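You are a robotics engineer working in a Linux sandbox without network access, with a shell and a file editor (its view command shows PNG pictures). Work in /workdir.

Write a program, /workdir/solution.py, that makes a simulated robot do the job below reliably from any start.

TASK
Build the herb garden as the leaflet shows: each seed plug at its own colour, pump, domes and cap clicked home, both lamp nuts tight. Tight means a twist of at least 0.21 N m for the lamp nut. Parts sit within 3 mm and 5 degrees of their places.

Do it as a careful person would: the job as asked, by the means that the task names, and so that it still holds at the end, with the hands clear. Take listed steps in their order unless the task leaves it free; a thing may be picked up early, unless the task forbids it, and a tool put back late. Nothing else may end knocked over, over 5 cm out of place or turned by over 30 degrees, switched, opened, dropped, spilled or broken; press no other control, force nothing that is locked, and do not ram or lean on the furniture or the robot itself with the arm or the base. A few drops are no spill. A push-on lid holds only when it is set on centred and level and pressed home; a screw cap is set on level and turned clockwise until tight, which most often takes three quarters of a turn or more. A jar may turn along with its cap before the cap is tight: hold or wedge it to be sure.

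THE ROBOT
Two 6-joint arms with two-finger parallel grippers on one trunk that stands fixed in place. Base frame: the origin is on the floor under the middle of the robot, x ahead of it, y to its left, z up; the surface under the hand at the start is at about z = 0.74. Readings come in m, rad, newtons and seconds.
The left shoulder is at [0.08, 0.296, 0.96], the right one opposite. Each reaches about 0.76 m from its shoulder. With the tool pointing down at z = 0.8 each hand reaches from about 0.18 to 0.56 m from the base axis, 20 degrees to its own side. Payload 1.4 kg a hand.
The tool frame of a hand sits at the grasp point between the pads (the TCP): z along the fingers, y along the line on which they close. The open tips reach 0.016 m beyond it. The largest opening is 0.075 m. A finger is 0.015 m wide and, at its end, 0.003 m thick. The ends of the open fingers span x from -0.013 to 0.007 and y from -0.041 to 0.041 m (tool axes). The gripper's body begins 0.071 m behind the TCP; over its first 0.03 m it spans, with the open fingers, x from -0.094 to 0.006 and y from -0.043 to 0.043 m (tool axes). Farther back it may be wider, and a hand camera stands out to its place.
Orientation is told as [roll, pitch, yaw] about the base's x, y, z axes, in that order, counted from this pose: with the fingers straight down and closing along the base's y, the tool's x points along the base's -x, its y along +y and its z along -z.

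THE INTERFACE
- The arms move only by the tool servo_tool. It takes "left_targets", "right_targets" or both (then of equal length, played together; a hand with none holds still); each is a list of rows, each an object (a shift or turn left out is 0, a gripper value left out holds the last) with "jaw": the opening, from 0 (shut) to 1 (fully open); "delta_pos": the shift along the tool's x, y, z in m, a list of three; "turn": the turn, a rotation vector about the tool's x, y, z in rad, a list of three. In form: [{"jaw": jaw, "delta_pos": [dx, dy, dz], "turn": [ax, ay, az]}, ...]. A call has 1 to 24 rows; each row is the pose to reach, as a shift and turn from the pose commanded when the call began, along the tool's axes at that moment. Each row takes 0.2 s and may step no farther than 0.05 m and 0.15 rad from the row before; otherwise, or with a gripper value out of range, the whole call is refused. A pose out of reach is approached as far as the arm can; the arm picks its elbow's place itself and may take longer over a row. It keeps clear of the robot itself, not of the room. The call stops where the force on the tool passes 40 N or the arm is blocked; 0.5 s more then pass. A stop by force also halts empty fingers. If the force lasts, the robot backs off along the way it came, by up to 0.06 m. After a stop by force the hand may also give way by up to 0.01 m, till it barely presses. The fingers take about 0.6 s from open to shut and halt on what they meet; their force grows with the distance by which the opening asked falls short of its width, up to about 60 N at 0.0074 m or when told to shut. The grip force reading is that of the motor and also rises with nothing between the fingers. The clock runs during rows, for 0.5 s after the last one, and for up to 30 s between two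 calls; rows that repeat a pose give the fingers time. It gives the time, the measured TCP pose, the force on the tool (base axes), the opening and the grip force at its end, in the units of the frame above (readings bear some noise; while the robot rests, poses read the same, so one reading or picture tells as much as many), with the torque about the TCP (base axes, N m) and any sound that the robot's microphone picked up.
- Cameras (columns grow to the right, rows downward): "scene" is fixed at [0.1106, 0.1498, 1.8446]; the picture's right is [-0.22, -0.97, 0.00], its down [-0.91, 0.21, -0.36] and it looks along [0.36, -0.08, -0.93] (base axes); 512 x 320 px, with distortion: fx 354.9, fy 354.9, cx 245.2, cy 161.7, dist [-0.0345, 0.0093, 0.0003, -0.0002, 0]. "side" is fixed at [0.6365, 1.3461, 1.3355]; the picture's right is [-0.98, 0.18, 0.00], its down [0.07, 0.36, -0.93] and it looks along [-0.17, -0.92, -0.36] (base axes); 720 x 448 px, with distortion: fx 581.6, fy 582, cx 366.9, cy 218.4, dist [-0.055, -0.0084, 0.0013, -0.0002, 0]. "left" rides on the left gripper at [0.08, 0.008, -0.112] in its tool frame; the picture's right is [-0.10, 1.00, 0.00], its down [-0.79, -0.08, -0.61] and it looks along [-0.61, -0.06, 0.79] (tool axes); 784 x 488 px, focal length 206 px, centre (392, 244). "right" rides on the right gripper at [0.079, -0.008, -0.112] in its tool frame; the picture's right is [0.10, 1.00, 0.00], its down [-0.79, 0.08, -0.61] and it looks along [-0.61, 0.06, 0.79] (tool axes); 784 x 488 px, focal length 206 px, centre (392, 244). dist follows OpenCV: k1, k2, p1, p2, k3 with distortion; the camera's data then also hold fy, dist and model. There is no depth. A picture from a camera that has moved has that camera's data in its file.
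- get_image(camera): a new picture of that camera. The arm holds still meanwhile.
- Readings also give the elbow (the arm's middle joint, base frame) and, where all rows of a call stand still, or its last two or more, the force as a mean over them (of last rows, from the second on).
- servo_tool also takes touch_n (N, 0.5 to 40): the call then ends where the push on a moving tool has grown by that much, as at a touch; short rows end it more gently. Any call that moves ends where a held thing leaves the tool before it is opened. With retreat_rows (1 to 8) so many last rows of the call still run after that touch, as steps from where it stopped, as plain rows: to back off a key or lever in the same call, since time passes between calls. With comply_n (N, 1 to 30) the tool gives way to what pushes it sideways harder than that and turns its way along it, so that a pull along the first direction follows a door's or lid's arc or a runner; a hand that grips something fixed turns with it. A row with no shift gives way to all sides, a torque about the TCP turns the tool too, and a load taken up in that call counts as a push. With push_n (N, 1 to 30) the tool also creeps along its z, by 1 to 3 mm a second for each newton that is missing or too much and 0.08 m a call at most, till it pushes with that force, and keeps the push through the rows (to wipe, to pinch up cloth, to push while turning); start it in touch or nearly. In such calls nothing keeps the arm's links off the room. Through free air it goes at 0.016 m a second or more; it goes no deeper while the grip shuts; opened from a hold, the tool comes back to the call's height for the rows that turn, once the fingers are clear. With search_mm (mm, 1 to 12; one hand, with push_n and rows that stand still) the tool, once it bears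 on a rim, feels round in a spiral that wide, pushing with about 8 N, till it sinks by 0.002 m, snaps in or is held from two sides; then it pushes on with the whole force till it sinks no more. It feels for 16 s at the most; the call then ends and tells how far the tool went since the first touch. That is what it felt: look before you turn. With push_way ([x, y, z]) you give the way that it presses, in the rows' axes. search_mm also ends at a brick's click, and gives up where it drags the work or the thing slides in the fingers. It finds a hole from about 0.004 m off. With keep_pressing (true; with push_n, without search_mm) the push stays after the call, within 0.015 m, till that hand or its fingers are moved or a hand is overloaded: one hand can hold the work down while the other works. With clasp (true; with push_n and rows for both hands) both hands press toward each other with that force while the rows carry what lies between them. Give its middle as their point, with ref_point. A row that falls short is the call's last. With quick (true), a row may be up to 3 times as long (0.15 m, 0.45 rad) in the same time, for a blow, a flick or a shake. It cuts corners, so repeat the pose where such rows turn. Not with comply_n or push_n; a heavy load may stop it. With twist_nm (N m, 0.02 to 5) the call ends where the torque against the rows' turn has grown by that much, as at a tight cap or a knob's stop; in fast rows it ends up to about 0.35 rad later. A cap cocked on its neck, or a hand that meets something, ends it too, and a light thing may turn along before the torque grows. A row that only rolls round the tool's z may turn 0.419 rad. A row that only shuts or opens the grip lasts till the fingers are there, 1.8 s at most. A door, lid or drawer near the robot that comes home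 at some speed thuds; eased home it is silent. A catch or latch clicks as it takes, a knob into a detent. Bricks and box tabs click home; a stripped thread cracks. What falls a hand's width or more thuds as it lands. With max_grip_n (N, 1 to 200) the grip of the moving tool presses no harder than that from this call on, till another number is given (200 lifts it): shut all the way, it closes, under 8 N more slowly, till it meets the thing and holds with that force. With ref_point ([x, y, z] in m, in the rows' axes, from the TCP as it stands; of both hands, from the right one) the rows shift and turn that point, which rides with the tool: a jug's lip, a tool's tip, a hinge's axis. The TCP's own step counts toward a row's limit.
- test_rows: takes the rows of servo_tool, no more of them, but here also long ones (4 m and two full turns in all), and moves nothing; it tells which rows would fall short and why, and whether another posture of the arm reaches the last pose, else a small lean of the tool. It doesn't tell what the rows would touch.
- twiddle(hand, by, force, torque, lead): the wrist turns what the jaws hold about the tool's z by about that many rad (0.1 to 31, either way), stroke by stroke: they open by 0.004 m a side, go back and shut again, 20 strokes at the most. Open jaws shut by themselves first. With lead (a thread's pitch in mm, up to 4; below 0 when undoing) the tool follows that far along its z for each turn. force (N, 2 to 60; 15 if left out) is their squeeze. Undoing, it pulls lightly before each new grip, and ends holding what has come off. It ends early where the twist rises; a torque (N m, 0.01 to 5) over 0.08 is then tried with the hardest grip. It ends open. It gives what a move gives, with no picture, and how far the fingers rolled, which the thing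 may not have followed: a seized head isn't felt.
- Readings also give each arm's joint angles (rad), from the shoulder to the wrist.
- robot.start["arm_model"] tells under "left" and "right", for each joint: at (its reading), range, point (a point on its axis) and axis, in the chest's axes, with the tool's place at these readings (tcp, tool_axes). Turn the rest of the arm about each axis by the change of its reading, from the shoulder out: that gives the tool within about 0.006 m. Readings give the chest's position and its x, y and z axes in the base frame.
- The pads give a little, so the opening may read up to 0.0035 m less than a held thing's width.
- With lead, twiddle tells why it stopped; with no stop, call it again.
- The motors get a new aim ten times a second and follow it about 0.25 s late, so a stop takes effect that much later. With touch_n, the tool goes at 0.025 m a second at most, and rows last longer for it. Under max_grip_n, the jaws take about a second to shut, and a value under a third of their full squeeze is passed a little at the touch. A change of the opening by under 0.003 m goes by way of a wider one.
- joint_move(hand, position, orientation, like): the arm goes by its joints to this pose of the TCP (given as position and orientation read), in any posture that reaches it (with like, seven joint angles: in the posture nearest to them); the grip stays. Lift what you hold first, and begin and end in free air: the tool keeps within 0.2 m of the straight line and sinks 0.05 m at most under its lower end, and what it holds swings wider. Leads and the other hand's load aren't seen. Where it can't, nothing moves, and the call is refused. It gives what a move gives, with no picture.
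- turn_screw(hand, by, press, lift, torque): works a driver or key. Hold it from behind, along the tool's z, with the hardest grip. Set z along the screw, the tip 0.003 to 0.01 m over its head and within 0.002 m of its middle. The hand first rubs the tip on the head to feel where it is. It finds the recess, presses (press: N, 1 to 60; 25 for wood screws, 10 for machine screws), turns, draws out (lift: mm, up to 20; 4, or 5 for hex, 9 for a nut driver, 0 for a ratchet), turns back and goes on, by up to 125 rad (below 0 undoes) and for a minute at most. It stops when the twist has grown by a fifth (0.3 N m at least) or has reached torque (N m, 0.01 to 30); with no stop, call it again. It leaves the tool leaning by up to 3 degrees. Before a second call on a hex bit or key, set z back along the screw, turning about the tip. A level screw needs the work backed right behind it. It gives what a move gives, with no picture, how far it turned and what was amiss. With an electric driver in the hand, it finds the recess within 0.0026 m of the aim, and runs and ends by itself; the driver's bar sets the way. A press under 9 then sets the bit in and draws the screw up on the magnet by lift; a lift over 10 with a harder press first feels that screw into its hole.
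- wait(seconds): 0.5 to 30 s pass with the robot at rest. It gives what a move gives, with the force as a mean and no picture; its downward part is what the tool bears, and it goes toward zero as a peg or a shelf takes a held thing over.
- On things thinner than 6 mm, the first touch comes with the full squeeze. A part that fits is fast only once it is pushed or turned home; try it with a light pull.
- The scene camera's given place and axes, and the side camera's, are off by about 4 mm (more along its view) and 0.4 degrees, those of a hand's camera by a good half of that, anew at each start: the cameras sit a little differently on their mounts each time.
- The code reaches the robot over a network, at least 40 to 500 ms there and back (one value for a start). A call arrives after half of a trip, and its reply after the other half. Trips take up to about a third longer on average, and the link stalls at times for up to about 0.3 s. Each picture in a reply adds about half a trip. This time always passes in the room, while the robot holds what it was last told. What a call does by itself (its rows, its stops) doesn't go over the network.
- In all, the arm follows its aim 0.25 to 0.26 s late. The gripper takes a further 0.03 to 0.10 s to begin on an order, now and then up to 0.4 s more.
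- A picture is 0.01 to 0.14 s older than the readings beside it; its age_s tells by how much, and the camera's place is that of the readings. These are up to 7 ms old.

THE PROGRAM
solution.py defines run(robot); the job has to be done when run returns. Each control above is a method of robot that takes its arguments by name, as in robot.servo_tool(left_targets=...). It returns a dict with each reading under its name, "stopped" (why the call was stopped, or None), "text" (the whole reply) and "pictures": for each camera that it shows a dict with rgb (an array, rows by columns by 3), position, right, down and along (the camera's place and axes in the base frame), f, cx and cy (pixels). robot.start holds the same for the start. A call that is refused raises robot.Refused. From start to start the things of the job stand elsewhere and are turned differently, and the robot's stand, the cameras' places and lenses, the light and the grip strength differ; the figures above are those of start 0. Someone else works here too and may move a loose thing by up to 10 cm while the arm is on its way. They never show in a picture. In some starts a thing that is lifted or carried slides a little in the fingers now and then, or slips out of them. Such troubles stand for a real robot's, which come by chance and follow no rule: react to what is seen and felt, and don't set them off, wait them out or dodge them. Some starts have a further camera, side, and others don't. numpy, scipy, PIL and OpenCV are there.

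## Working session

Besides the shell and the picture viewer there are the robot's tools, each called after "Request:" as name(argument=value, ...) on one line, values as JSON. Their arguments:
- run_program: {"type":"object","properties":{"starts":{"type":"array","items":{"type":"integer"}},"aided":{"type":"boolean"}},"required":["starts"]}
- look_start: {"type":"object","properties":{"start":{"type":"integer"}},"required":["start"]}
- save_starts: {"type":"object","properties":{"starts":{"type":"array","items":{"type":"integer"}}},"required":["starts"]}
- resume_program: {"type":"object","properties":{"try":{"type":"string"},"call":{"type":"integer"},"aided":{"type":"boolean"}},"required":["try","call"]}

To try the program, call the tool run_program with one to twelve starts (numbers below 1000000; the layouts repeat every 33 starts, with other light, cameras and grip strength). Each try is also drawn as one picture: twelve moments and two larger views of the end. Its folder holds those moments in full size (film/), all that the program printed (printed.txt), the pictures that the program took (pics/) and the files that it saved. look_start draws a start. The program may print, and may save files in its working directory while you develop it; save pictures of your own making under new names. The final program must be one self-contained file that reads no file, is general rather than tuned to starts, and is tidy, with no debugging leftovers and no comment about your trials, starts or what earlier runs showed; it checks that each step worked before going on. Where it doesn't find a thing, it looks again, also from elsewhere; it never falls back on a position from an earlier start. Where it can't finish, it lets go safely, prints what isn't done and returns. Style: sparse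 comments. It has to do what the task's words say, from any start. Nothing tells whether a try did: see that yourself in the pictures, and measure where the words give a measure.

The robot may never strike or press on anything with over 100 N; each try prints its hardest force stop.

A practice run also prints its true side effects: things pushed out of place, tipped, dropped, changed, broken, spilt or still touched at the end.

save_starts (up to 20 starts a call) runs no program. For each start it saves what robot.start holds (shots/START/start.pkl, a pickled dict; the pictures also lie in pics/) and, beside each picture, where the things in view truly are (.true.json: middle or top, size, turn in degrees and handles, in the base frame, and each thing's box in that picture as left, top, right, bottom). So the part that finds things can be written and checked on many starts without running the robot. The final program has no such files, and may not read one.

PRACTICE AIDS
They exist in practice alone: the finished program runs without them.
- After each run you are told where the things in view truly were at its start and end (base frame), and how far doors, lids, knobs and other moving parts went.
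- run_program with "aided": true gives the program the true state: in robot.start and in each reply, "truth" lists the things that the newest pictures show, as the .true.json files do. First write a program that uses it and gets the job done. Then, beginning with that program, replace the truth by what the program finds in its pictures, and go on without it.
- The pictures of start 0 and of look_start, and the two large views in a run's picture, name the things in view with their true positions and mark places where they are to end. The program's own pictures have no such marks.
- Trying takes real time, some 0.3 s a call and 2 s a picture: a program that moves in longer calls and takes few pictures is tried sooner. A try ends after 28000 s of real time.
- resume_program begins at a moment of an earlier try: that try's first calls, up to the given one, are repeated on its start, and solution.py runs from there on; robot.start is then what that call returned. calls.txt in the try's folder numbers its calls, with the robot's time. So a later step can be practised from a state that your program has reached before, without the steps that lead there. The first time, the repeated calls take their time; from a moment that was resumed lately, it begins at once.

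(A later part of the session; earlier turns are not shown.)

```bash
cd /workdir && ls src exp runs | head -120 && wc -l src/*
```

```text
exp:
a3.py
a5.py
base0.py
base1.py
bench.py
cache.py
cols.py
common.py
det.py
dims0.py
dims1.py
dims2.py
dims3.py
e1.py
e2.py
e3.py
e4.py
e5.py
fake.py
fitfinger.py
fitk.py
fitk2.py
lag.py
manh.py
ortho.py
r.py
refit.py
sfm.py

runs:
003_start4
004_start0
005_start0
005_start10
005_start4
006_start0
006_start10
006_start4
008_start10
009_start10
010_start17
011_start17
012_start10
012_start4
013_start0
013_start1
013_start21
013_start3
013_start8
014_start10
014_start4
015_start4
016_start10
016_start3
016_start4
017_start4
018_start4
019_start10
019_start3
019_start4
020_start3
020_start4
021_start4

src:
01_base.py
02_belief.py
03_solids.py
04_parts.py
05_view.py
06_calib.py
07_world.py
08_arm.py
09_motion.py
10_grasps.py
11_hands.py
12_job.py
   170 src/01_base.py
   176 src/02_belief.py
   123 src/03_solids.py
    99 src/04_parts.py
   200 src/05_view.py
    87 src/06_calib.py
   279 src/07_world.py
   163 src/08_arm.py
   171 src/09_motion.py
   134 src/10_grasps.py
   221 src/11_hands.py
   271 src/12_job.py
  2094 total
```

```bash
cd /workdir && cat src/01_base.py src/02_belief.py src/04_parts.py
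```

```text
"""Builds the herb garden with two soft arms, guided by their hand cameras."""
import contextlib
import copy
import functools
import itertools
import os
import weakref
from collections import namedtuple

os.environ.setdefault('OPENBLAS_NUM_THREADS', '1')

import cv2
import numpy as np
from numpy.linalg import inv, norm
from scipy.spatial import ConvexHull

cv2.setNumThreads(1)


# ---------------------------------------------------------------- geometry

MM = 0.001
DEG = np.pi / 180
TABLE = 0.74
EX, EY, EZ = np.eye(3)
DOWN = np.diag([-1.0, 1.0, -1.0])


def unit(v):
    return v / (norm(v, axis=-1, keepdims=True) + 1e-12)


def cross(a, b):
    return a[..., (1, 2, 0)] * b[..., (2, 0, 1)] - a[..., (2, 0, 1)] * b[..., (1, 2, 0)]


def wrap(angle, period=2 * np.pi):
    return (angle + period / 2) % period - period / 2


def rot(vector):
    return cv2.Rodrigues(np.array(vector, float))[0]


def rotvec(R):
    v = np.array([R[2, 1] - R[1, 2], R[0, 2] - R[2, 0], R[1, 0] - R[0, 1]]) / 2
    c = (R[0, 0] + R[1, 1] + R[2, 2] - 1) / 2
    return unit(v) * np.arctan2(norm(v), c) if c > -0.9 else cv2.Rodrigues(R)[0].ravel()


def rx(angle):
    return rot((angle, 0, 0))


def ry(angle):
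    return rot((0, angle, 0))


def rz(angle):
    return rot((0, 0, angle))


def pose(position=(0, 0, 0), R=None):
    T = np.eye(4)
    T[:3, 3] = position
    if R is not None:
        T[:3, :3] = R
    return T


def small(twist):
    return pose(twist[:3], rot(twist[3:]))


def difference(A, B):
    """The shift and turn from pose A to pose B, in A's axes."""
    D = inv(A) @ B
    return np.r_[D[:3, 3], rotvec(D[:3, :3])]


def carry(T, points):
    return points @ T[:3, :3].T + T[:3, 3]


def raised(T, height):
    return pose(EZ * height) @ T


def yaw_of(T):
    return np.arctan2(T[1, 0] - T[0, 1], T[0, 0] + T[1, 1])


def tilt_of(T):
    return np.arccos(np.clip(T[2, 2], -1, 1))


def adjoint(T):
    A = np.zeros((6, 6))
    A[:3, :3] = A[3:, 3:] = T[:3, :3]
    A[:3, 3:] = cross(T[:3, 3], T[:3, :3].T).T
    return A


# ---------------------------------------------------------------- kinematics

SIDES = {'left': 1, 'right': -1}
UPPER_ARM, FOREARM, WRIST = 0.264, np.array([0.245, 0, 0.06]), 0.074
STRAIGHT = np.arctan2(FOREARM[2], FOREARM[0])
TCP = np.array([0.044, 0, 0.1663])
JOINT_LOW = np.array([-2.4, -1.45, 0.63, -1.51, -1.51, -2.03])
JOINT_HIGH = np.array([2.4, 2.0, 2.95, 1.51, 1.51, 2.03])


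def shoulder(side):
    return pose((0.06, 0.3 * SIDES[side], 0.96))


def linkage(q):
    """Tool pose, joint points and joint axes, all from the shoulder."""
    A = rz(q[0])
    P = A @ ry(q[1] + q[2] + q[3] - np.pi)
    R = P @ rx(q[4]) @ rz(q[5]) @ DOWN
    points = np.cumsum([np.zeros(3), 0.02 * A[:, 0], A @ ry(q[1])[:, 2] * UPPER_ARM,
                        A @ ry(q[1] + q[2] - np.pi / 2) @ FOREARM, -WRIST * P[:, 2], np.zeros(3)], axis=0)
    axes = np.array([EZ, A[:, 1], A[:, 1], A[:, 1], P[:, 0], -R[:, 2]])
    return pose(points[5] + R @ TCP, R), points, axes


def forward(q):
    return linkage(q)[0]


def levers(q, point=(0, 0, 0)):
    """How each joint shifts and turns a point that rides with the tool."""
    T, points, axes = linkage(q)
    return np.c_[cross(axes, carry(T, np.array(point)) - points), axes].T


def folded(x, z, pitch):
    """The three parallel joints for a wrist this far out and up and a pitch of the hand, or None."""
    fore = np.hypot(FOREARM[0], FOREARM[2])
    c = (x * x + z * z - UPPER_ARM ** 2 - fore ** 2) / (2 * UPPER_ARM * fore)
    if abs(c) > 1:
        return None
    bend = np.arccos(c)
    lift = np.arctan2(x, z) - np.arctan2(fore * np.sin(bend), UPPER_ARM + fore * c)
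    elbow = bend + STRAIGHT
    return lift, elbow, pitch + np.pi - lift - elbow


def inverse(T):
    """Joint angles for a tool pose from the shoulder, or None if it is too far."""
    w = T[:3, 3] - T[:3, :3] @ TCP
    azimuth = np.arctan2(w[1], w[0])
    M = rz(-azimuth) @ T[:3, :3] @ DOWN
    pitch = np.arctan2(M[0, 2], M[2, 2])
    middle = folded(np.hypot(w[0], w[1]) - 0.02 + WRIST * np.sin(pitch), w[2] + WRIST * np.cos(pitch), pitch)
    return middle and np.array([azimuth, *middle, -np.arcsin(M[1, 2]), np.arctan2(M[1, 0], M[1, 1])])


def lifted(q, height):
    """The posture in which the wrist is this much higher, drawn in if need be."""
    x, _, z = linkage(q * (0, 1, 1, 1, 1, 1))[1][3] - 0.02 * EX
    z, reach = min(z + height, max(z, 0.32)), max(0.46, np.hypot(x, z))
    middle = folded(min(x, np.sqrt(reach ** 2 - z ** 2)), z, q[1:4].sum() - np.pi)
    return np.clip([q[0], *middle, *q[4:]], JOINT_LOW, JOINT_HIGH)


def joint_margin(q):
    return -1.0 if q is None else min((q - JOINT_LOW).min(), (JOINT_HIGH - q).min())
# ---------------------------------------------------------------- estimation

class Belief:
    """One Gaussian over the arms' errors, the camera mounts and the poses of all things."""

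    SLOTS = 80

    def __init__(self):
        self.size = 6 * self.SLOTS
        self.P = np.zeros((self.size, self.size))
        self.blocks = weakref.WeakValueDictionary()

    def enrol(self, block):
        slot = next(k for k in range(self.SLOTS) if k not in self.blocks)
        self.blocks[slot] = block
        return slice(6 * slot, 6 * slot + 6)

    def shift(self, step):
        for block in self.blocks.values():
            block.nudge(step[block.at])

    def spread(self, J):
        used = J.any(axis=0)
        return J[:, used] @ self.P[np.ix_(used, used)] @ J[:, used].T

    def gain(self, J, information):
        PJ = self.P @ J.T
        return PJ @ inv(np.eye(len(J)) + information @ J @ PJ), PJ

    def update(self, J, information, pull):
        """Takes in a measurement of J @ state, given in information form."""
        K, PJ = self.gain(J, information)
        change = K @ information @ PJ.T
        self.P -= (change + change.T) / 2
        self.shift(K @ pull)

    def derive(self, block, F, sigma):
        """Makes a block's error F @ state plus fresh noise."""
        rows = F @ self.P
        own = rows @ F.T + np.diag(np.square(sigma) * np.ones(6))
        self.P[block.at] = rows
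        self.P[:, block.at] = rows.T
        self.P[block.at, block.at] = own


class Block:
    """Six uncertain numbers."""

    def __init__(self, belief, sigma, value=(0,) * 6):
        self.belief = belief
        self.at = belief.enrol(self)
        self.value = np.array(value, float)
        self.forget(sigma)

    def forget(self, sigma):
        P = self.belief.P
        P[self.at] = P[:, self.at] = 0
        P[self.at, self.at] = np.diag(np.square(sigma) * np.ones(6))

    def nudge(self, step):
        self.value += step


class Frame(Block):
    """An uncertain pose on a parent frame, or in the room."""

    def __init__(self, belief, T, sigma, parent=None):
        super().__init__(belief, sigma)
        self.local, self.parent = T, parent

    def nudge(self, step):
        self.local = self.local @ small(step)

    @property
    def T(self):
        return self.parent.T @ self.local if self.parent else self.local

    def jacobian(self, parent=None):
        """How the state moves this frame, as a twist in the room's axes."""
        parent = parent or self.parent
        J = parent.jacobian() if parent else np.zeros((6, self.belief.size))
        J[:, self.at] += adjoint(parent.T @ self.local if parent else self.local)
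        return J

    def attach(self, parent):
        T = self.T
        F = adjoint(inv(T)) @ (self.jacobian() - (parent.jacobian() if parent else 0))
        self.belief.derive(self, F, 0)
        self.parent, self.local = parent, inv(parent.T) @ T if parent else T

    def loosen(self, sigma, axes=None):
        """Adds doubt, in the frame's own axes or those of another pose."""
        A = np.eye(6) if axes is None else adjoint(inv(self.T) @ axes)
        self.belief.P[self.at, self.at] += A * np.square(sigma) @ A.T

    def pin(self, T, sigma, axes, anchor=None):
        """Takes in that the frame lies at a pose which is fixed to the room or to an anchor, unless that is absurd."""
        J = adjoint(inv(axes)) @ (self.jacobian() - (anchor.jacobian() if anchor else 0))
        information, miss = np.diag(sigma ** -2), difference(axes, T @ inv(self.T) @ axes)
        likely = miss @ np.linalg.solve(self.belief.spread(J) + np.diag(sigma ** 2), miss) < 30
        if likely:
            self.belief.update(J, information, information @ miss)
        dbg2('pin', likely, miss / doubt(1, 1))
        return likely


FREE = 1e6


def doubt(shift, turn):
    """Standard deviations of a pose from millimetres and degrees."""
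    return np.r_[np.ones(3) * shift * MM, np.ones(3) * turn * DEG]


class ArmModel:
    """How an arm's true pose differs from what its motors read."""

    MIDDLE = np.array([0, 0.4, 1.4, 1.0, 0, 0])
    PLAY = np.array([0.06, 0.06, 0.06, 0.12, 0.12, 0.12]) * DEG
    MASSES = np.triu(np.tile([0, 1.47, 0.98, 0.47, 0.4, 0.55], (6, 1)))

    def __init__(self, belief, side):
        self.belief = belief
        self.base = Frame(belief, shoulder(side) @ pose((0.004, 0, -0.006), ry(-0.012)), doubt(7, 0.35))
        self.offset = Block(belief, np.array([0.5, 1.2, 1.2, 3.5, 2.5, 3.5]) * DEG)
        self.gain = Block(belief, [0.003, 0.006, 0.004, 0.006, 0.006, 0.003], [0, 0, 0, -0.004, -0.005, 0])
        self.sag = Block(belief, [0.003, 0.001, 0.002, 0.004, 0.004, 0], [0.002, 0.0005, 0, 0.004, 0, 0])
        self.backlash = Block(belief, 0.0007, np.array([3.0, 1.0, 0.2, 0.8, 2.2, 1.4]) / 1000)

    def weight(self, q):
        T, points, axes = linkage(q)
        centres = np.array([points[0], points[1:3].mean(0), points[2:4].mean(0), points[4] + 0.05 * axes[4],
                            points[4], points[4] + 0.08 * T[:3, 2]])
        moments = self.MASSES @ centres - self.MASSES.sum(1)[:, None] * points
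        return (axes * cross(moments, -9.81 * EZ)).sum(1)

    def factors(self, q):
        """What each group of errors does to the joints; a nearly stretched arm falls short of its reading."""
        sag = np.diag(self.weight(q))
        sag[1:4, 0] = np.array([-0.49, 1, -0.51]) / max(q[2] - STRAIGHT, 0.3) ** 3
        return [(self.offset, np.eye(6)), (self.gain, np.diag(q - self.MIDDLE)), (self.sag, sag)]

    def error(self, q):
        return sum(factor @ block.value for block, factor in self.factors(q))


class Posture(Block):
    """An arm at one set of readings, with the play that its joints have there."""

    def __init__(self, model, q, drive, before=None):
        super().__init__(model.belief, model.PLAY)
        self.model, self.q = model, q
        self.factors = model.factors(q) + [(model.backlash, -np.diag(drive))]
        if before:
            kept = 0.8 * np.exp(-norm(q - before.q))
            F = np.zeros((6, self.belief.size))
            F[:, before.at] = kept * np.eye(6)
            self.belief.derive(self, F, model.PLAY * np.sqrt(1 - kept ** 2))
            self.value = kept * before.value

    @property
    def angles(self):
        return self.q + self.value + sum(factor @ block.value for block, factor in self.factors)

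    @property
    def T(self):
        return self.model.base.T @ forward(self.angles)

    def jacobian(self):
        _, points, axes = linkage(self.angles)
        columns = adjoint(self.model.base.T) @ np.c_[cross(points, axes), axes].T
        J = self.model.base.jacobian()
        J[:, self.at] = columns
        for block, factor in self.factors:
            J[:, block.at] = columns @ factor
        return J
# ---------------------------------------------------------------- the kit and the hands (mm)

WOOD, WHITE, DARK, TEAL = (130, 99, 66), (180, 179, 173), (55, 55, 54), (62, 142, 138)
GLASS, SOIL, MIRROR = (132, 146, 144), (58, 48, 42), (np.nan,) * 3
HERBS = {'basil': ((62, 124, 66), -118), 'thyme': ((102, 72, 138), -58),
         'dill': ((185, 152, 42), 58), 'chive': ((160, 54, 50), 118)}
POST_X = 166
STORED = np.array([(-42, 0, 8), (42, 0, 8)]) * MM
# A finger in sections: z, x of its back edge, and y of its inner and outer face.
FINGER = np.array([(16, -3.7, 0, 2.6), (-10, -26.6, 0.8, 7.0), (-50, -62, 2.7, 23.2), (-63, -92, 3, 28)])
OPEN = 0.075


@functools.lru_cache(maxsize=200)
def hand(width):
    """The gripper at an opening, in the tool's axes; of its edges only the outline is kept."""
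    solids = [Solid(DARK, Polytope(list(itertools.product((-94, 7), (-43, 43), (-87, -56))), [])),
              Solid(DARK, Round(-215, -86, 57, x=-44))]
    for s, k in itertools.product((-1, 1), range(3)):
        corners = [(x, s * (y + width / MM / 2), z) for z, back, inner, outer in FINGER[k:k + 2]
                   for x in (back, 6.6) for y in (inner, outer)]
        solids.append(Solid(DARK, Polytope(corners, [(0, 4), (3, 7)] if k < 2 else [])))
    return Shape(*solids)


@functools.lru_cache(maxsize=200)
def hand_balls(width):
    """Centres and radii of balls that cover the fingers, the gripper's body and its camera."""
    balls = [(80, 0, -116, 26)] + [(x, 0, -119, 14) for x in (10, 30, 50)]
    balls += [(-44, 0, z, 40) for z in (-120, -155, -190)]
    balls += [(x, y, z, 6) for x in np.linspace(-91, 4, 7) for y in np.linspace(-40, 40, 6) for z in (-60, -84)]
    for z in (16, 11, 5, -2, -10, -19, -29, -40, -52):
        back, inner, outer = (np.interp(z, FINGER[::-1, 0], FINGER[::-1, k]) for k in (1, 2, 3))
        balls += [(x, s * (y + width / MM / 2), z, 0) for x in np.linspace(back, 6.6, 3 if z > 0 else 5)
                  for y in (inner, outer) for s in (-1, 1)]
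    return np.array(balls) * MM


def kit():
    bore, filler, ends = Round(30, 48.9, 27), Round(0, 22.8, 20.4), (-POST_X, POST_X)
    shapes = {
        'tank': Shape(Solid(WHITE, box(368, 119.8, 0, 69.4), [box(294, 107.6, 62, 69.4), box(294, 98, 7, 62)]
                            + [box(17, 17, 40, 69.4, x) for x in ends]),
                      Solid(TEAL, box(46, 38, 7, 13), [box(41.6, 33.6, 7, 13), box(13, 38, 7, 13)]),
                      Solid(TEAL, box(100, 0.2, 20.8, 51, y=-60))),
        'deck': Shape(Solid(DARK, box(291.6, 106, 0, 4.5), [Round(0, 4.5, 31, x=x) for _, x in HERBS.values()]
                            + [filler]),
                      Solid(DARK, Round(4.5, 22.8, 26.6), [filler]),
                      *[Solid(colour, box(48.4, 21.6, 4.5, 4.8, x, -37.4)) for colour, x in HERBS.values()]),
        'basket': Shape(*[Solid(WHITE, Round(*ring), [bore]) for ring in (
            (0, 35.8, 24.5, 30.4), (35.8, 38.8, 42.25), (38.8, 47, 33), (47, 48.9, 33, 31.7))], smooth=True),
        'dome': Shape(Solid(GLASS, Round(0, 28.6, 39.8)), Solid(GLASS, Round(28.6, 33.6, 39.8, 33.8))),
        'cap': Shape(Solid(TEAL, Round(0, 18.2, 35.6))),
        'nut': Shape(Solid(DARK, Round(0, 13, 30.4))),
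        'pump': Shape(Solid(DARK, box(39.7, 31.7, 0, 27.6)), Solid(DARK, Round(27.6, 35.5, 7.2))),
        'bar': Shape(Solid(WHITE, box(368, 48, 0, 15.7), [Round(0, 15.7, 10, x=x) for x in ends]),
                     Solid(TEAL, box(279.4, 15.6, 15.7, 15.9))),
        'post': Shape(Solid(MIRROR, box(15.8, 15.8, 0, 149.7)), Solid(MIRROR, Round(149.7, 174.5, 7.4))),
        'rack': Shape(Solid(WOOD, box(251, 52, 6, 19.5), [Round(6, 19.5, 23.4, x=x) for x in (-90, -30, 30, 90)]),
                      Solid(WOOD, box(320, 52, 0, 6))),
        'holder': Shape(Solid(WOOD, box(150, 50, 0, 8)),
                        *[Solid(WOOD, box(30, 30, 8, 29, x), [box(18.4, 18.4, 8, 29, x)]) for x in (-42, 42)]),
        'leaflet': Shape(Solid(WHITE, Polytope([(x + d, y, z) for x, z in ((0, 0), (150, 260))
                                                for d in (0, 3) for y in (-210, 210)]))),
    }
    shapes['stand'] = Shape(*shapes['holder'].solids, *[Solid(MIRROR, body) for x in (-42, 42) for body in (
        box(15.8, 15.8, 8, 157.7, x), Round(157.7, 182.5, 7.4, x=x))])
    for herb, (colour, _) in HERBS.items():
        shapes[herb] = Shape(Solid(SOIL, Round(0, 41.3, 18.7, 24)), Solid(colour, Round(41.3, 59, 24)))
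    return shapes


SHAPES = kit()
SMALL = ('basket', 'dome', 'cap', 'nut', 'pump', *HERBS)
KINDS = ('tank', 'deck', 'bar', 'post', 'rack', *SMALL)
COUNTS = {'basket': 4, 'dome': 4, 'post': 2, 'nut': 2}
WEIGHTS = {'deck': 1.7, 'pump': 0.6, 'post': 1.0, 'bar': 1.2}
# The turn about its own z after which a part looks the same; round parts are not listed.
SYMMETRY = {'tank': 360, 'deck': 360, 'leaflet': 360, 'bar': 180, 'pump': 180, 'rack': 180, 'holder': 180,
            'stand': 180, 'post': 90}
# The turns from upright in which a part comes to rest once it has tipped over.
TIPPED = {**dict.fromkeys(HERBS, [ry(86.4 * DEG)]), **dict.fromkeys(('dome', 'cap', 'nut', 'post'), [ry(90 * DEG)]),
          'basket': [ry(76 * DEG)], 'pump': [ry(90 * DEG), rx(90 * DEG)]}


def resting(kind, R):
    """A part's pose on the plane z = 0, turned by R, with its middle over the origin."""
    shape = SHAPES[kind]
    return pose((*-(R @ shape.centre)[:2], -(shape.corners @ R[2]).min()), R)


def levelled(kind, T):
    """The nearest pose in which a part lies still on a level floor."""
    ups = [R[2] for R in [np.eye(3)] + TIPPED.get(kind, [])]
    if kind not in SYMMETRY:
        ups = [np.r_[unit(T[2, :2]) * norm(up[:2]), up[2]] for up in ups]
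    up = max(ups, key=lambda up: up @ T[2, :3])
    middle = pose(carry(T, SHAPES[kind].centre))
    return middle @ pose(R=rot(cross(T[:3, :3] @ up, EZ))) @ inv(middle) @ T
```

```bash
cd /workdir && cat src/03_solids.py src/05_view.py src/06_calib.py
```

```text
# ---------------------------------------------------------------- shapes

def line(a, b):
    """Edge samples, each a point and the stretch of edge that it stands for."""
    n = int(np.clip(norm(b - a) / (1.5 * MM), 1, 60))
    return np.c_[a + np.outer((np.arange(n) + 0.5) / n, b - a), np.tile((b - a) / n, (n, 1))]


class Polytope:
    """The convex hull of some corners."""

    def __init__(self, corners, pairs=None):
        self.corners = np.array(corners, float) * MM
        self.planes = np.unique(ConvexHull(self.corners).equations.round(7), axis=0)
        if pairs is None:
            on = np.abs(self.corners @ self.planes[:, :3].T + self.planes[:, 3]) < 1e-6
            pairs = np.argwhere(np.triu(on.astype(int) @ on.T, 1) >= 2)
        self.samples = np.vstack([np.zeros((0, 6))] + [line(self.corners[i], self.corners[j]) for i, j in pairs])

    def edges(self, eye):
        return self.samples

    def span(self, eye, rays):
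        """Where rays enter and leave, and how far the faces there look up."""
        slope = self.planes[:, :3] @ rays.T + 1e-15
        t = -(self.planes[:, :3] @ eye + self.planes[:, 3])[:, None] / slope
        enter, leave = np.where(slope < 0, t, -9), np.where(slope > 0, t, 9)
        return enter.max(0), leave.min(0), self.planes[enter.argmax(0), 2], self.planes[leave.argmin(0), 2]

    def distance(self, points, topless=False):
        planes = self.planes[self.planes[:, 2] < 0.99] if topless else self.planes
        return (planes[:, :3] @ points.T + planes[:, 3:]).max(0)


class Round:
    """An upright cylinder or cone."""

    def __init__(self, low, high, width, top_width=None, x=0):
        self.z = np.array([low, high]) * MM
        self.r = np.array([width, top_width or width]) * MM / 2
        self.centre = EX * x * MM
        self.flare = (self.r[1] - self.r[0]) / (self.z[1] - self.z[0])
        n = int(np.clip(self.r.max() * 4000, 16, 80))
        turn = np.arange(n) * 2 * np.pi / n
        out = np.c_[np.cos(turn), np.sin(turn), 0 * turn]
        self.samples = np.vstack([np.c_[self.centre + r * out + z * EZ, cross(EZ, out) * r * turn[1]]
                                  for r, z in zip(self.r, self.z)])
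        self.corners = self.samples[:, :3]

    def edges(self, eye):
        x, y, z = eye - self.centre
        c = (self.r[0] + self.flare * (z - self.z[0])) / (np.hypot(x, y) + 1e-9)
        limbs = []
        for turn in np.arctan2(y, x) + np.arccos(c) * np.array([-1, 1]) if abs(c) < 1 else ():
            limbs.append(line(*(self.centre + np.c_[self.r * np.cos(turn), self.r * np.sin(turn), self.z])))
        return np.vstack([self.samples] + limbs)

    def span(self, eye, rays):
        x, y, z = eye - self.centre
        dx, dy, dz = rays.T + 1e-15
        radius, growth = self.r[0] + self.flare * (z - self.z[0]), self.flare * dz
        a, b = dx * dx + dy * dy - growth ** 2, x * dx + y * dy - radius * growth
        root = np.sqrt(np.maximum(b * b - a * (x * x + y * y - radius ** 2), 0))
        enter = np.where((a < 0) & (growth < 0), -9, (-b - root) / a)
        leave = np.where((a < 0) & (growth > 0), 9, (-b + root) / a)
        ends = (self.z[:, None] - z) / dz
        first, last, side = ends.min(0), ends.max(0), -self.flare / np.hypot(1, self.flare)
        return (np.maximum(enter, first), np.minimum(leave, last),
                np.where(first > enter, -np.sign(dz), side), np.where(last < leave, np.sign(dz), side))

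    def distance(self, points, topless=False):
        x, y, z = (points - self.centre).T
        side = (np.hypot(x, y) - self.r[0] - self.flare * (z - self.z[0])) / np.hypot(1, self.flare)
        return np.maximum(side, self.z[0] - z if topless else np.maximum(self.z[0] - z, z - self.z[1]))


def box(length, width, low, high, x=0, y=0):
    return Polytope(list(itertools.product((x - length / 2, x + length / 2),
                                           (y - width / 2, y + width / 2), (low, high))))


Solid = namedtuple('Solid', 'colour body pockets', defaults=[()])


class Shape:
    """Coloured convex solids with pockets cut into them."""

    def __init__(self, *solids, smooth=False):
        self.solids, self.smooth = solids, smooth
        self.pieces = list(dict.fromkeys(p for s in solids for p in (s.body, *s.pockets)))
        self.corners = np.vstack([s.body.corners for s in solids])
        self.low, self.high = self.corners.min(0), self.corners.max(0)
        self.centre = (self.low + self.high) / 2
        self.radius = norm(self.corners - self.centre, axis=1).max()
        self.levers = norm((self.high - self.centre) * (1 - np.eye(3)), axis=1)

    def points(self):
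        """Points about 6 mm apart on its edges."""
        points = np.vstack([self.corners] + [s.body.edges(EX)[:, :3] for s in self.solids])
        return points[np.unique((points / (6 * MM)).round(), axis=0, return_index=True)[1]]

    def edges(self, eye):
        return np.vstack([piece.edges(eye) for piece in self.pieces])

    def cast(self, eye, rays):
        """Depth and shaded colour of what each ray meets."""
        depth, colour = np.full(len(rays), 9.0), np.zeros((len(rays), 3))
        spans = {piece: piece.span(eye, rays) for piece in self.pieces}
        for solid in self.solids:
            t, end, up, _ = spans[solid.body]
            for pocket in solid.pockets:
                enter, leave, _, floor = spans[pocket]
                within = (enter < t + 1e-6) & (t < leave)
                t, up = np.where(within, leave, t), np.where(within, -floor, up)
            hit = (t > 0) & (t < end - 1e-6) & (t < depth)
            depth[hit] = t[hit]
            colour[hit] = np.outer(0.88 + 0.1 * up[hit], solid.colour)
        return depth, colour

    def distance(self, points):
        return np.min([np.max([s.body.distance(points)] + [-p.distance(points, True) for p in s.pockets], axis=0)
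                       for s in self.solids], axis=0)
# ---------------------------------------------------------------- pictures

Posed = namedtuple('Posed', 'T shape')
Match = namedtuple('Match', 'T support amount surprise information pull', defaults=[0] * 5)
SEEN = 0.45
VIVID = np.float32(2 * np.eye(3) - 1 / 3)


def cast(scene, eye, rays):
    """Depth, colour and index of what each ray meets; the colour of the room is unknown."""
    depth, colour, owner = np.full(len(rays), 8.0), np.full((len(rays), 3), np.nan), np.full(len(rays), -1)
    centres = np.reshape([carry(T, shape.centre) for T, shape in scene], (-1, 3)) - eye
    gap = (centres ** 2).sum(1) - [shape.radius ** 2 for _, shape in scene]
    towards = centres @ rays.T > np.where(gap > 0, np.sqrt(np.abs(gap)), -9)[:, None]
    for k in np.flatnonzero(towards.any(1)):
        (T, shape), near = scene[k], np.flatnonzero(towards[k])
        origin, local = (eye - T[:3, 3]) @ T[:3, :3], rays[near] @ T[:3, :3] + 1e-12
        low, high = (shape.low - origin) / local, (shape.high - origin) / local
        boxed = np.minimum(low, high).max(1) < np.minimum(np.maximum(low, high).min(1), depth[near])
        if boxed.any():
            t, c = shape.cast(origin, local[boxed])
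            closer = t < depth[near[boxed]]
            hit = near[boxed][closer]
            depth[hit], colour[hit], owner[hit] = t[closer], c[closer], k
    return depth, colour, owner


class View:
    """A hand camera's picture, tied to the posture in which it was taken."""

    def __init__(self, arm, picture):
        self.arm, self.posture, self.width = arm, arm.posture, arm.width
        self.rgb = np.ascontiguousarray(picture['rgb'], np.uint8)
        self.focal = picture['f']
        self.middle = np.array([picture['cx'], picture['cy']]) - 0.5
        self.lens = np.array([[self.focal, 0, self.middle[0]], [0, self.focal, self.middle[1]], [0, 0, 1]])

    @property
    def T(self):
        return self.posture.T @ self.arm.camera.local

    def jacobian(self):
        return self.arm.camera.jacobian(self.posture)

    def robot(self):
        return [Posed(self.posture.T, hand(self.width))]

    def hidden(self):
        mask, to_camera = np.zeros(self.rgb.shape[:2], np.uint8), inv(self.T)
        for T, shape in self.robot():
            for solid in shape.solids:
                corners = carry(to_camera @ T, solid.body.corners)
                if corners[:, 2].max() > 0.05:
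                    corners[:, 2] = np.maximum(corners[:, 2], 0.01)
                    cv2.fillConvexPoly(mask, cv2.convexHull(self.pixels(corners).astype(np.int32)), 1)
        return cv2.dilate(mask, np.ones((11, 11), np.uint8)) > 0

    def pixels(self, points):
        """Projects points given in the camera's axes."""
        return points[..., :2] / np.maximum(points[..., 2:], 1e-4) * self.focal + self.middle

    def rays(self, pixels):
        flat = (pixels - self.middle) / self.focal
        return unit(np.concatenate([flat, np.ones_like(flat[..., :1])], axis=-1))

    def contains(self, pixels):
        return (np.abs(pixels - self.middle) < self.middle - 4).all(-1)

    def shows(self, T, shape):
        return self.contains(self.pixels(carry(inv(self.T) @ T, np.vstack([shape.centre, shape.corners])))).any()

    def colours(self, pixels):
        return cv2.remap(self.rgb, pixels.astype(np.float32), None, cv2.INTER_LINEAR,
                         borderMode=cv2.BORDER_REPLICATE) * self.arm.balance


class Outline:
    """The edges that a view should show of one shape, with the step in colour across each."""

    def __init__(self, view, T, shape, others):
        self.view, camera = view, view.T
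        self.to_camera = inv(camera)
        self.samples = shape.edges(carry(inv(T), camera[:3, 3]))
        points, pixels, normals, length = self.project(T)
        run = np.cumsum(length * view.contains(pixels))
        kept = np.diff(run // max(2.5, run[-1] / 700), prepend=0) > 0
        probes = pixels[kept] + normals[kept] * np.reshape([-1.6, -0.1, 0.1, 1.6], (4, 1, 1))
        depth, colour, owner = cast([Posed(T, shape)] + others, camera[:3, 3],
                                    view.rays(probes.reshape(-1, 2)) @ camera[:3, :3].T)
        depth, colour, owner = depth.reshape(4, -1), colour.reshape(4, -1, 3) @ VIVID, owner.reshape(4, -1)
        behind = depth / norm(points[kept], axis=1) - 1
        step = colour[2] - colour[1]
        crowded = np.maximum(norm(colour[0] - colour[1], axis=1), norm(colour[3] - colour[2], axis=1))
        contour = behind[1:3].max(0) > 0.01
        seen = ((behind[1:3].max(0) > -0.003) & ((owner == 0) | (behind > -0.02)).all(0) & (owner[1:3] == 0).any(0)
                & ~(crowded > 15 + 0.6 * norm(step, axis=1)) & (contour | (not shape.smooth)))
        self.index = np.flatnonzero(kept)[seen]
        self.samples, self.step = self.samples[self.index], step[seen]
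        self.contrast = norm(self.step, axis=1)
        shading = 0.1 * (norm(colour[1], axis=1) * contour)[seen]
        self.weight = np.clip(np.nan_to_num(self.contrast + shading, nan=60) / 80, 0.1, 1)

    def project(self, T):
        C = self.to_camera @ T
        points = carry(C, self.samples[:, :3])
        pixels = self.view.pixels(points)
        along = self.view.pixels(points + self.samples[:, 3:] @ C[:3, :3].T) - pixels
        return points, pixels, unit(along)[:, ::-1] * (1, -1), norm(along, axis=1)

    def sensitivity(self, T):
        """Pixels by which each sample moves across its edge for a small change of the pose."""
        points, _, normals, _ = self.project(T)
        slope = np.c_[normals, -(normals * points[:, :2]).sum(1) / points[:, 2]] * self.view.focal / points[:, 2:]
        slope = slope @ (self.to_camera @ T)[:3, :3]
        return np.c_[slope, cross(self.samples[:, :3], slope)]

    def peaks(self, T, reach):
        """Strength (0 to 1) and exact place of the picture's edges along each sample's normal."""
        _, pixels, normals, _ = self.project(T)
        offsets = np.arange(-reach - 2, reach + 3)
        track = pixels[:, None] + offsets[:, None] * normals[:, None]
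        strip = sum(self.view.colours(track + side * normals[:, None, ::-1] * (1, -1)) for side in (-1, 0, 1))
        slope = (strip[:, 2:] - strip[:, :-2]) @ VIVID / 6
        size, signed = norm(slope, axis=2), (slope @ unit(np.nan_to_num(self.step))[:, :, None])[..., 0]
        response = np.where((self.contrast > 50)[:, None], np.maximum(1.5 * signed - 0.5 * size, 0), size)
        before, here, after = response[:, :-2], response[:, 1:-1], response[:, 2:]
        floor = 3.2 + 0.04 * np.nan_to_num(self.contrast, nan=20)[:, None]
        strength = ((here > before) & (here >= after)) * here ** 3 / (here ** 3 + floor ** 3)
        return strength, offsets[2:-2] + np.clip((after - before) / (np.abs(4 * here - 2 * before - 2 * after) + 1e-6), -1, 1)


DRAWS = np.random.default_rng(1).normal(size=(1200, 6))


def search(J, strength, weight, lengthwise):
    """The whitened change of pose that lays most samples onto edges; few of them fix it lengthwise."""
    spread, reach = np.median(norm(J, axis=1)), strength.shape[1] // 2
    offsets, draws = np.arange(2 * reach + 1), DRAWS[:1200 if spread > 3 else 300]
    cloud = 1.3 * draws
    for scale in (0.25, 0.1, 0.04, 0.02):
        blur = max(0.8, scale * spread)
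        table = np.minimum(strength @ np.exp(-((offsets - offsets[:, None]) / blur) ** 2 / 2), 1)
        cells = np.clip(cloud @ J.T + reach + 0.5, 0, 2 * reach).astype(int) + np.arange(len(J)) * len(offsets)
        score = table.take(cells) @ weight / weight.sum() - 0.006 * (cloud ** 2).sum(1)
        best = cloud[np.argsort(-score)[:10]]
        cloud = np.tile(best, (30, 1)) + scale * DRAWS[-300:]
        cloud = np.vstack([cloud, best[0] + np.outer(np.linspace(-3, 3, 61), lengthwise)])
    return best[0]


def fit(views, T, shape, covariance, others):
    """Lays a shape onto the edges in the views, starting from an uncertain pose."""
    values, axes = np.linalg.eigh(covariance)
    L, z, drawn = axes * np.sqrt(np.maximum(values, 0)), np.zeros(6), None
    for stage in range(3):
        now = T @ small(L @ z)
        if drawn is None or np.abs(J @ (z - drawn)).mean() > 1:
            outlines = [Outline(view, now, shape, [p for p in view.robot() if p.shape is not shape] + others)
                        for view in views]
            outlines, drawn = [o for o in outlines if len(o.samples)], z
            if sum(o.weight.sum() for o in outlines) < 4:
                return Match(T)
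        full = np.vstack([o.sensitivity(now) for o in outlines])
        J, weight = full @ L, np.concatenate([o.weight for o in outlines])
        reach = int(np.clip(3 * norm(J, axis=1).max() + 1, 3, 45)) if stage == 0 else 3
        strength, place = map(np.vstack, zip(*[o.peaks(now, reach) for o in outlines]))
        if stage == 0:
            lengthwise = unit(np.linalg.pinv(L, 1e-6)[:, shape.levers.argmin()])
            z = search(J, strength, weight, lengthwise) if reach > 4 else z
            continue
        start = z
        for sigma in (1.3, 1.0, 0.8) if stage == 1 else (0.8, 0.7, 0.7):
            miss = place - (J @ (z - start))[:, None]
            share = strength * np.exp(-(miss / sigma) ** 2 / 2)
            share *= (weight / (0.2 + share.sum(1)) / 0.5 ** 2)[:, None]
            firmness, force = share.sum(1), (share * place).sum(1)
            z = start + np.linalg.solve(J.T * firmness @ J + np.eye(6), J.T @ force - start)
    support = (strength * np.exp(-(miss / 1.2) ** 2 / 2)).max(1) @ weight / weight.sum()
    # Bright faces seem to swell or shrink; that is solved for and dropped.
    full = np.c_[full, np.concatenate([np.tanh(np.nan_to_num(o.step).sum(1) / 100) for o in outlines])]
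    H, b = full.T * firmness @ full, full.T @ force
    swell = H[:6, 6] / (H[6, 6] + 1 / 0.15 ** 2)
    information, pull = H[:6, :6] - np.outer(swell, H[6, :6]), b[:6] - swell * b[6]
    return Match(T @ small(L @ z), support, weight.sum(), z @ z, information, pull + information @ L @ start)


def observe(view, T, jacobian, shape, others):
    """Measures one shape in one view and, if it is there, corrects the belief."""
    belief = view.posture.belief
    J = adjoint(inv(T)) @ (jacobian - view.jacobian())
    jitter = 0.1 * MM + 0.15 * norm(T[:3, 3] - view.T[:3, 3]) / view.focal
    noise = np.diag((jitter / np.r_[1, 1, 1, shape.levers]) ** 2)
    match = fit([view], T, shape, 2 * belief.spread(J) + noise, others)
    if match.surprise > 25:
        return match._replace(support=0)
    if match.support > SEEN:
        damping = inv(np.eye(6) + match.information @ noise)
        belief.update(J, damping @ match.information, damping @ match.pull)
    return match
# ---------------------------------------------------------------- calibration

def calibrate_mount(views):
    """Places a camera on its hand by the gripper's outline, which all its pictures share."""
    view = copy.copy(views[-1])
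    view.rgb = np.mean([v.rgb for v in views], axis=0).astype(np.uint8)
    return min(observe(view, view.posture.T, view.posture.jacobian(), hand(view.width), []).support for _ in range(2))


def balance_colours(views):
    """Scales a camera's colours so that the table's wood looks as it should."""
    table = np.array(list(itertools.product(np.linspace(0.33, 0.75, 20), np.linspace(-0.55, 0.55, 50), [TABLE])))
    seen = []
    for view in views:
        pixels = view.pixels(carry(inv(view.T), table))
        columns, rows = pixels[view.contains(pixels)].astype(int).T
        seen.extend(view.rgb[rows, columns])
    seen = np.float32(seen)
    views[0].arm.balance = np.float32(WOOD / np.median(seen[seen[:, 0] > 1.4 * seen[:, 2]], axis=0))


def features(view):
    """Rays and descriptors of spots, found on the picture as projected onto three fixed planes."""
    sift = cv2.SIFT_create(900, contrastThreshold=0.012, enable_precise_upscale=True)
    grey = cv2.cvtColor(view.rgb, cv2.COLOR_RGB2GRAY)
    plane = np.array([[270, 0, 400], [0, 270, 400], [0, 0, 1.0]])
    rows, columns = np.indices(grey.shape)
    found = []
    for pitch in (0, 50 * DEG, 90 * DEG):
        to_camera = view.T[:3, :3].T @ ry(-pitch) @ DOWN @ inv(plane)
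        H = inv(view.lens @ to_camera)
        free = ~view.hidden & (H[2, 0] * columns + H[2, 1] * rows + H[2, 2] > 0)
        image = cv2.warpPerspective(grey, H, (800, 800))
        mask = cv2.erode(cv2.warpPerspective(free.astype(np.uint8), H, (800, 800)), np.ones((9, 9), np.uint8))
        spots = list({spot.pt: spot for spot in sift.detect(image, mask) if spot.size < 12}.values())
        for spot in spots:
            spot.angle = 0
        spots, codes = sift.compute(image, spots)
        if len(spots) < 3:
            found.append(None)
            continue
        rays = unit(np.array([(*spot.pt, 1) for spot in spots]) @ to_camera.T)
        found.append((rays, np.sqrt(codes / codes.sum(1, keepdims=True))))
    return found


def matched_rays(first, second):
    pairs = [np.zeros((0, 6))]
    for a, b in zip(first, second):
        if a and b:
            gap = 2 - 2 * a[1] @ b[1].T
            best, two = gap.argmin(1), np.partition(gap, 1, axis=1)
            good = (two[:, 0] < np.minimum(0.55 * two[:, 1], 0.12)) & (gap.argmin(0)[best] == np.arange(len(best)))
            pairs.append(np.c_[a[0][good], b[0][best[good]]])
    return np.vstack(pairs)


def calibrate(belief, views):
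    """Finds the arms' errors for which the rays to matched spots meet. Returns where they meet."""
    found = [features(view) for view in views]
    pairs = [(i, j, matched_rays(found[i], found[j])) for i, j in itertools.combinations(range(len(views)), 2)]
    pairs = [pair for pair in pairs if len(pair[2]) >= 10]
    total = np.zeros(belief.size)
    for tolerance in np.r_[np.geomspace(0.06, 0.0015, 14), [0.0015] * 4]:
        poses = [view.T for view in views]
        information, pull, points = np.zeros((6 * len(views),) * 2), np.zeros(6 * len(views)), []
        for i, j, rays in pairs:
            A, B = poses[i], poses[j]
            a, b, base = rays[:, :3] @ A[:3, :3].T, rays[:, 3:] @ B[:3, :3].T, B[:3, 3] - A[:3, 3]
            across_a, across_b = cross(base, a), cross(base, b)
            scale = np.sqrt(((across_a ** 2).sum(1) + (across_b ** 2).sum(1)) / 2)[:, None]
            miss = (across_a * b).sum(1, keepdims=True) / scale
            by_base = (cross(a, b) - miss * (cross(a, across_a) + cross(b, across_b)) / (2 * scale)) / scale
            by_twist = np.c_[by_base, cross(b, across_a) / scale + cross(B[:3, 3], by_base)]
            J, at = np.c_[-by_twist, by_twist], np.r_[6 * i:6 * i + 6, 6 * j:6 * j + 6]
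            weighted = J / (0.003 * (1 + (miss / (2 * tolerance)) ** 2)) ** 2
            information[np.ix_(at, at)] += weighted.T @ J
            pull[at] -= weighted.T @ miss[:, 0]
            normal = cross(a, b)
            sure = (np.abs(miss[:, 0]) < 0.002) & (norm(normal, axis=1) > 0.2)
            points.extend((A[:3, 3] + a * ((across_b * normal).sum(1) / (normal ** 2).sum(1))[:, None])[sure])
        J = np.vstack([view.jacobian() for view in views])
        step = belief.gain(J, information)[0] @ (pull + information @ J @ total) - total
        belief.shift(step)
        total += step
    belief.update(J, information, 0 * pull)
    return np.reshape(points, (-1, 3))
```

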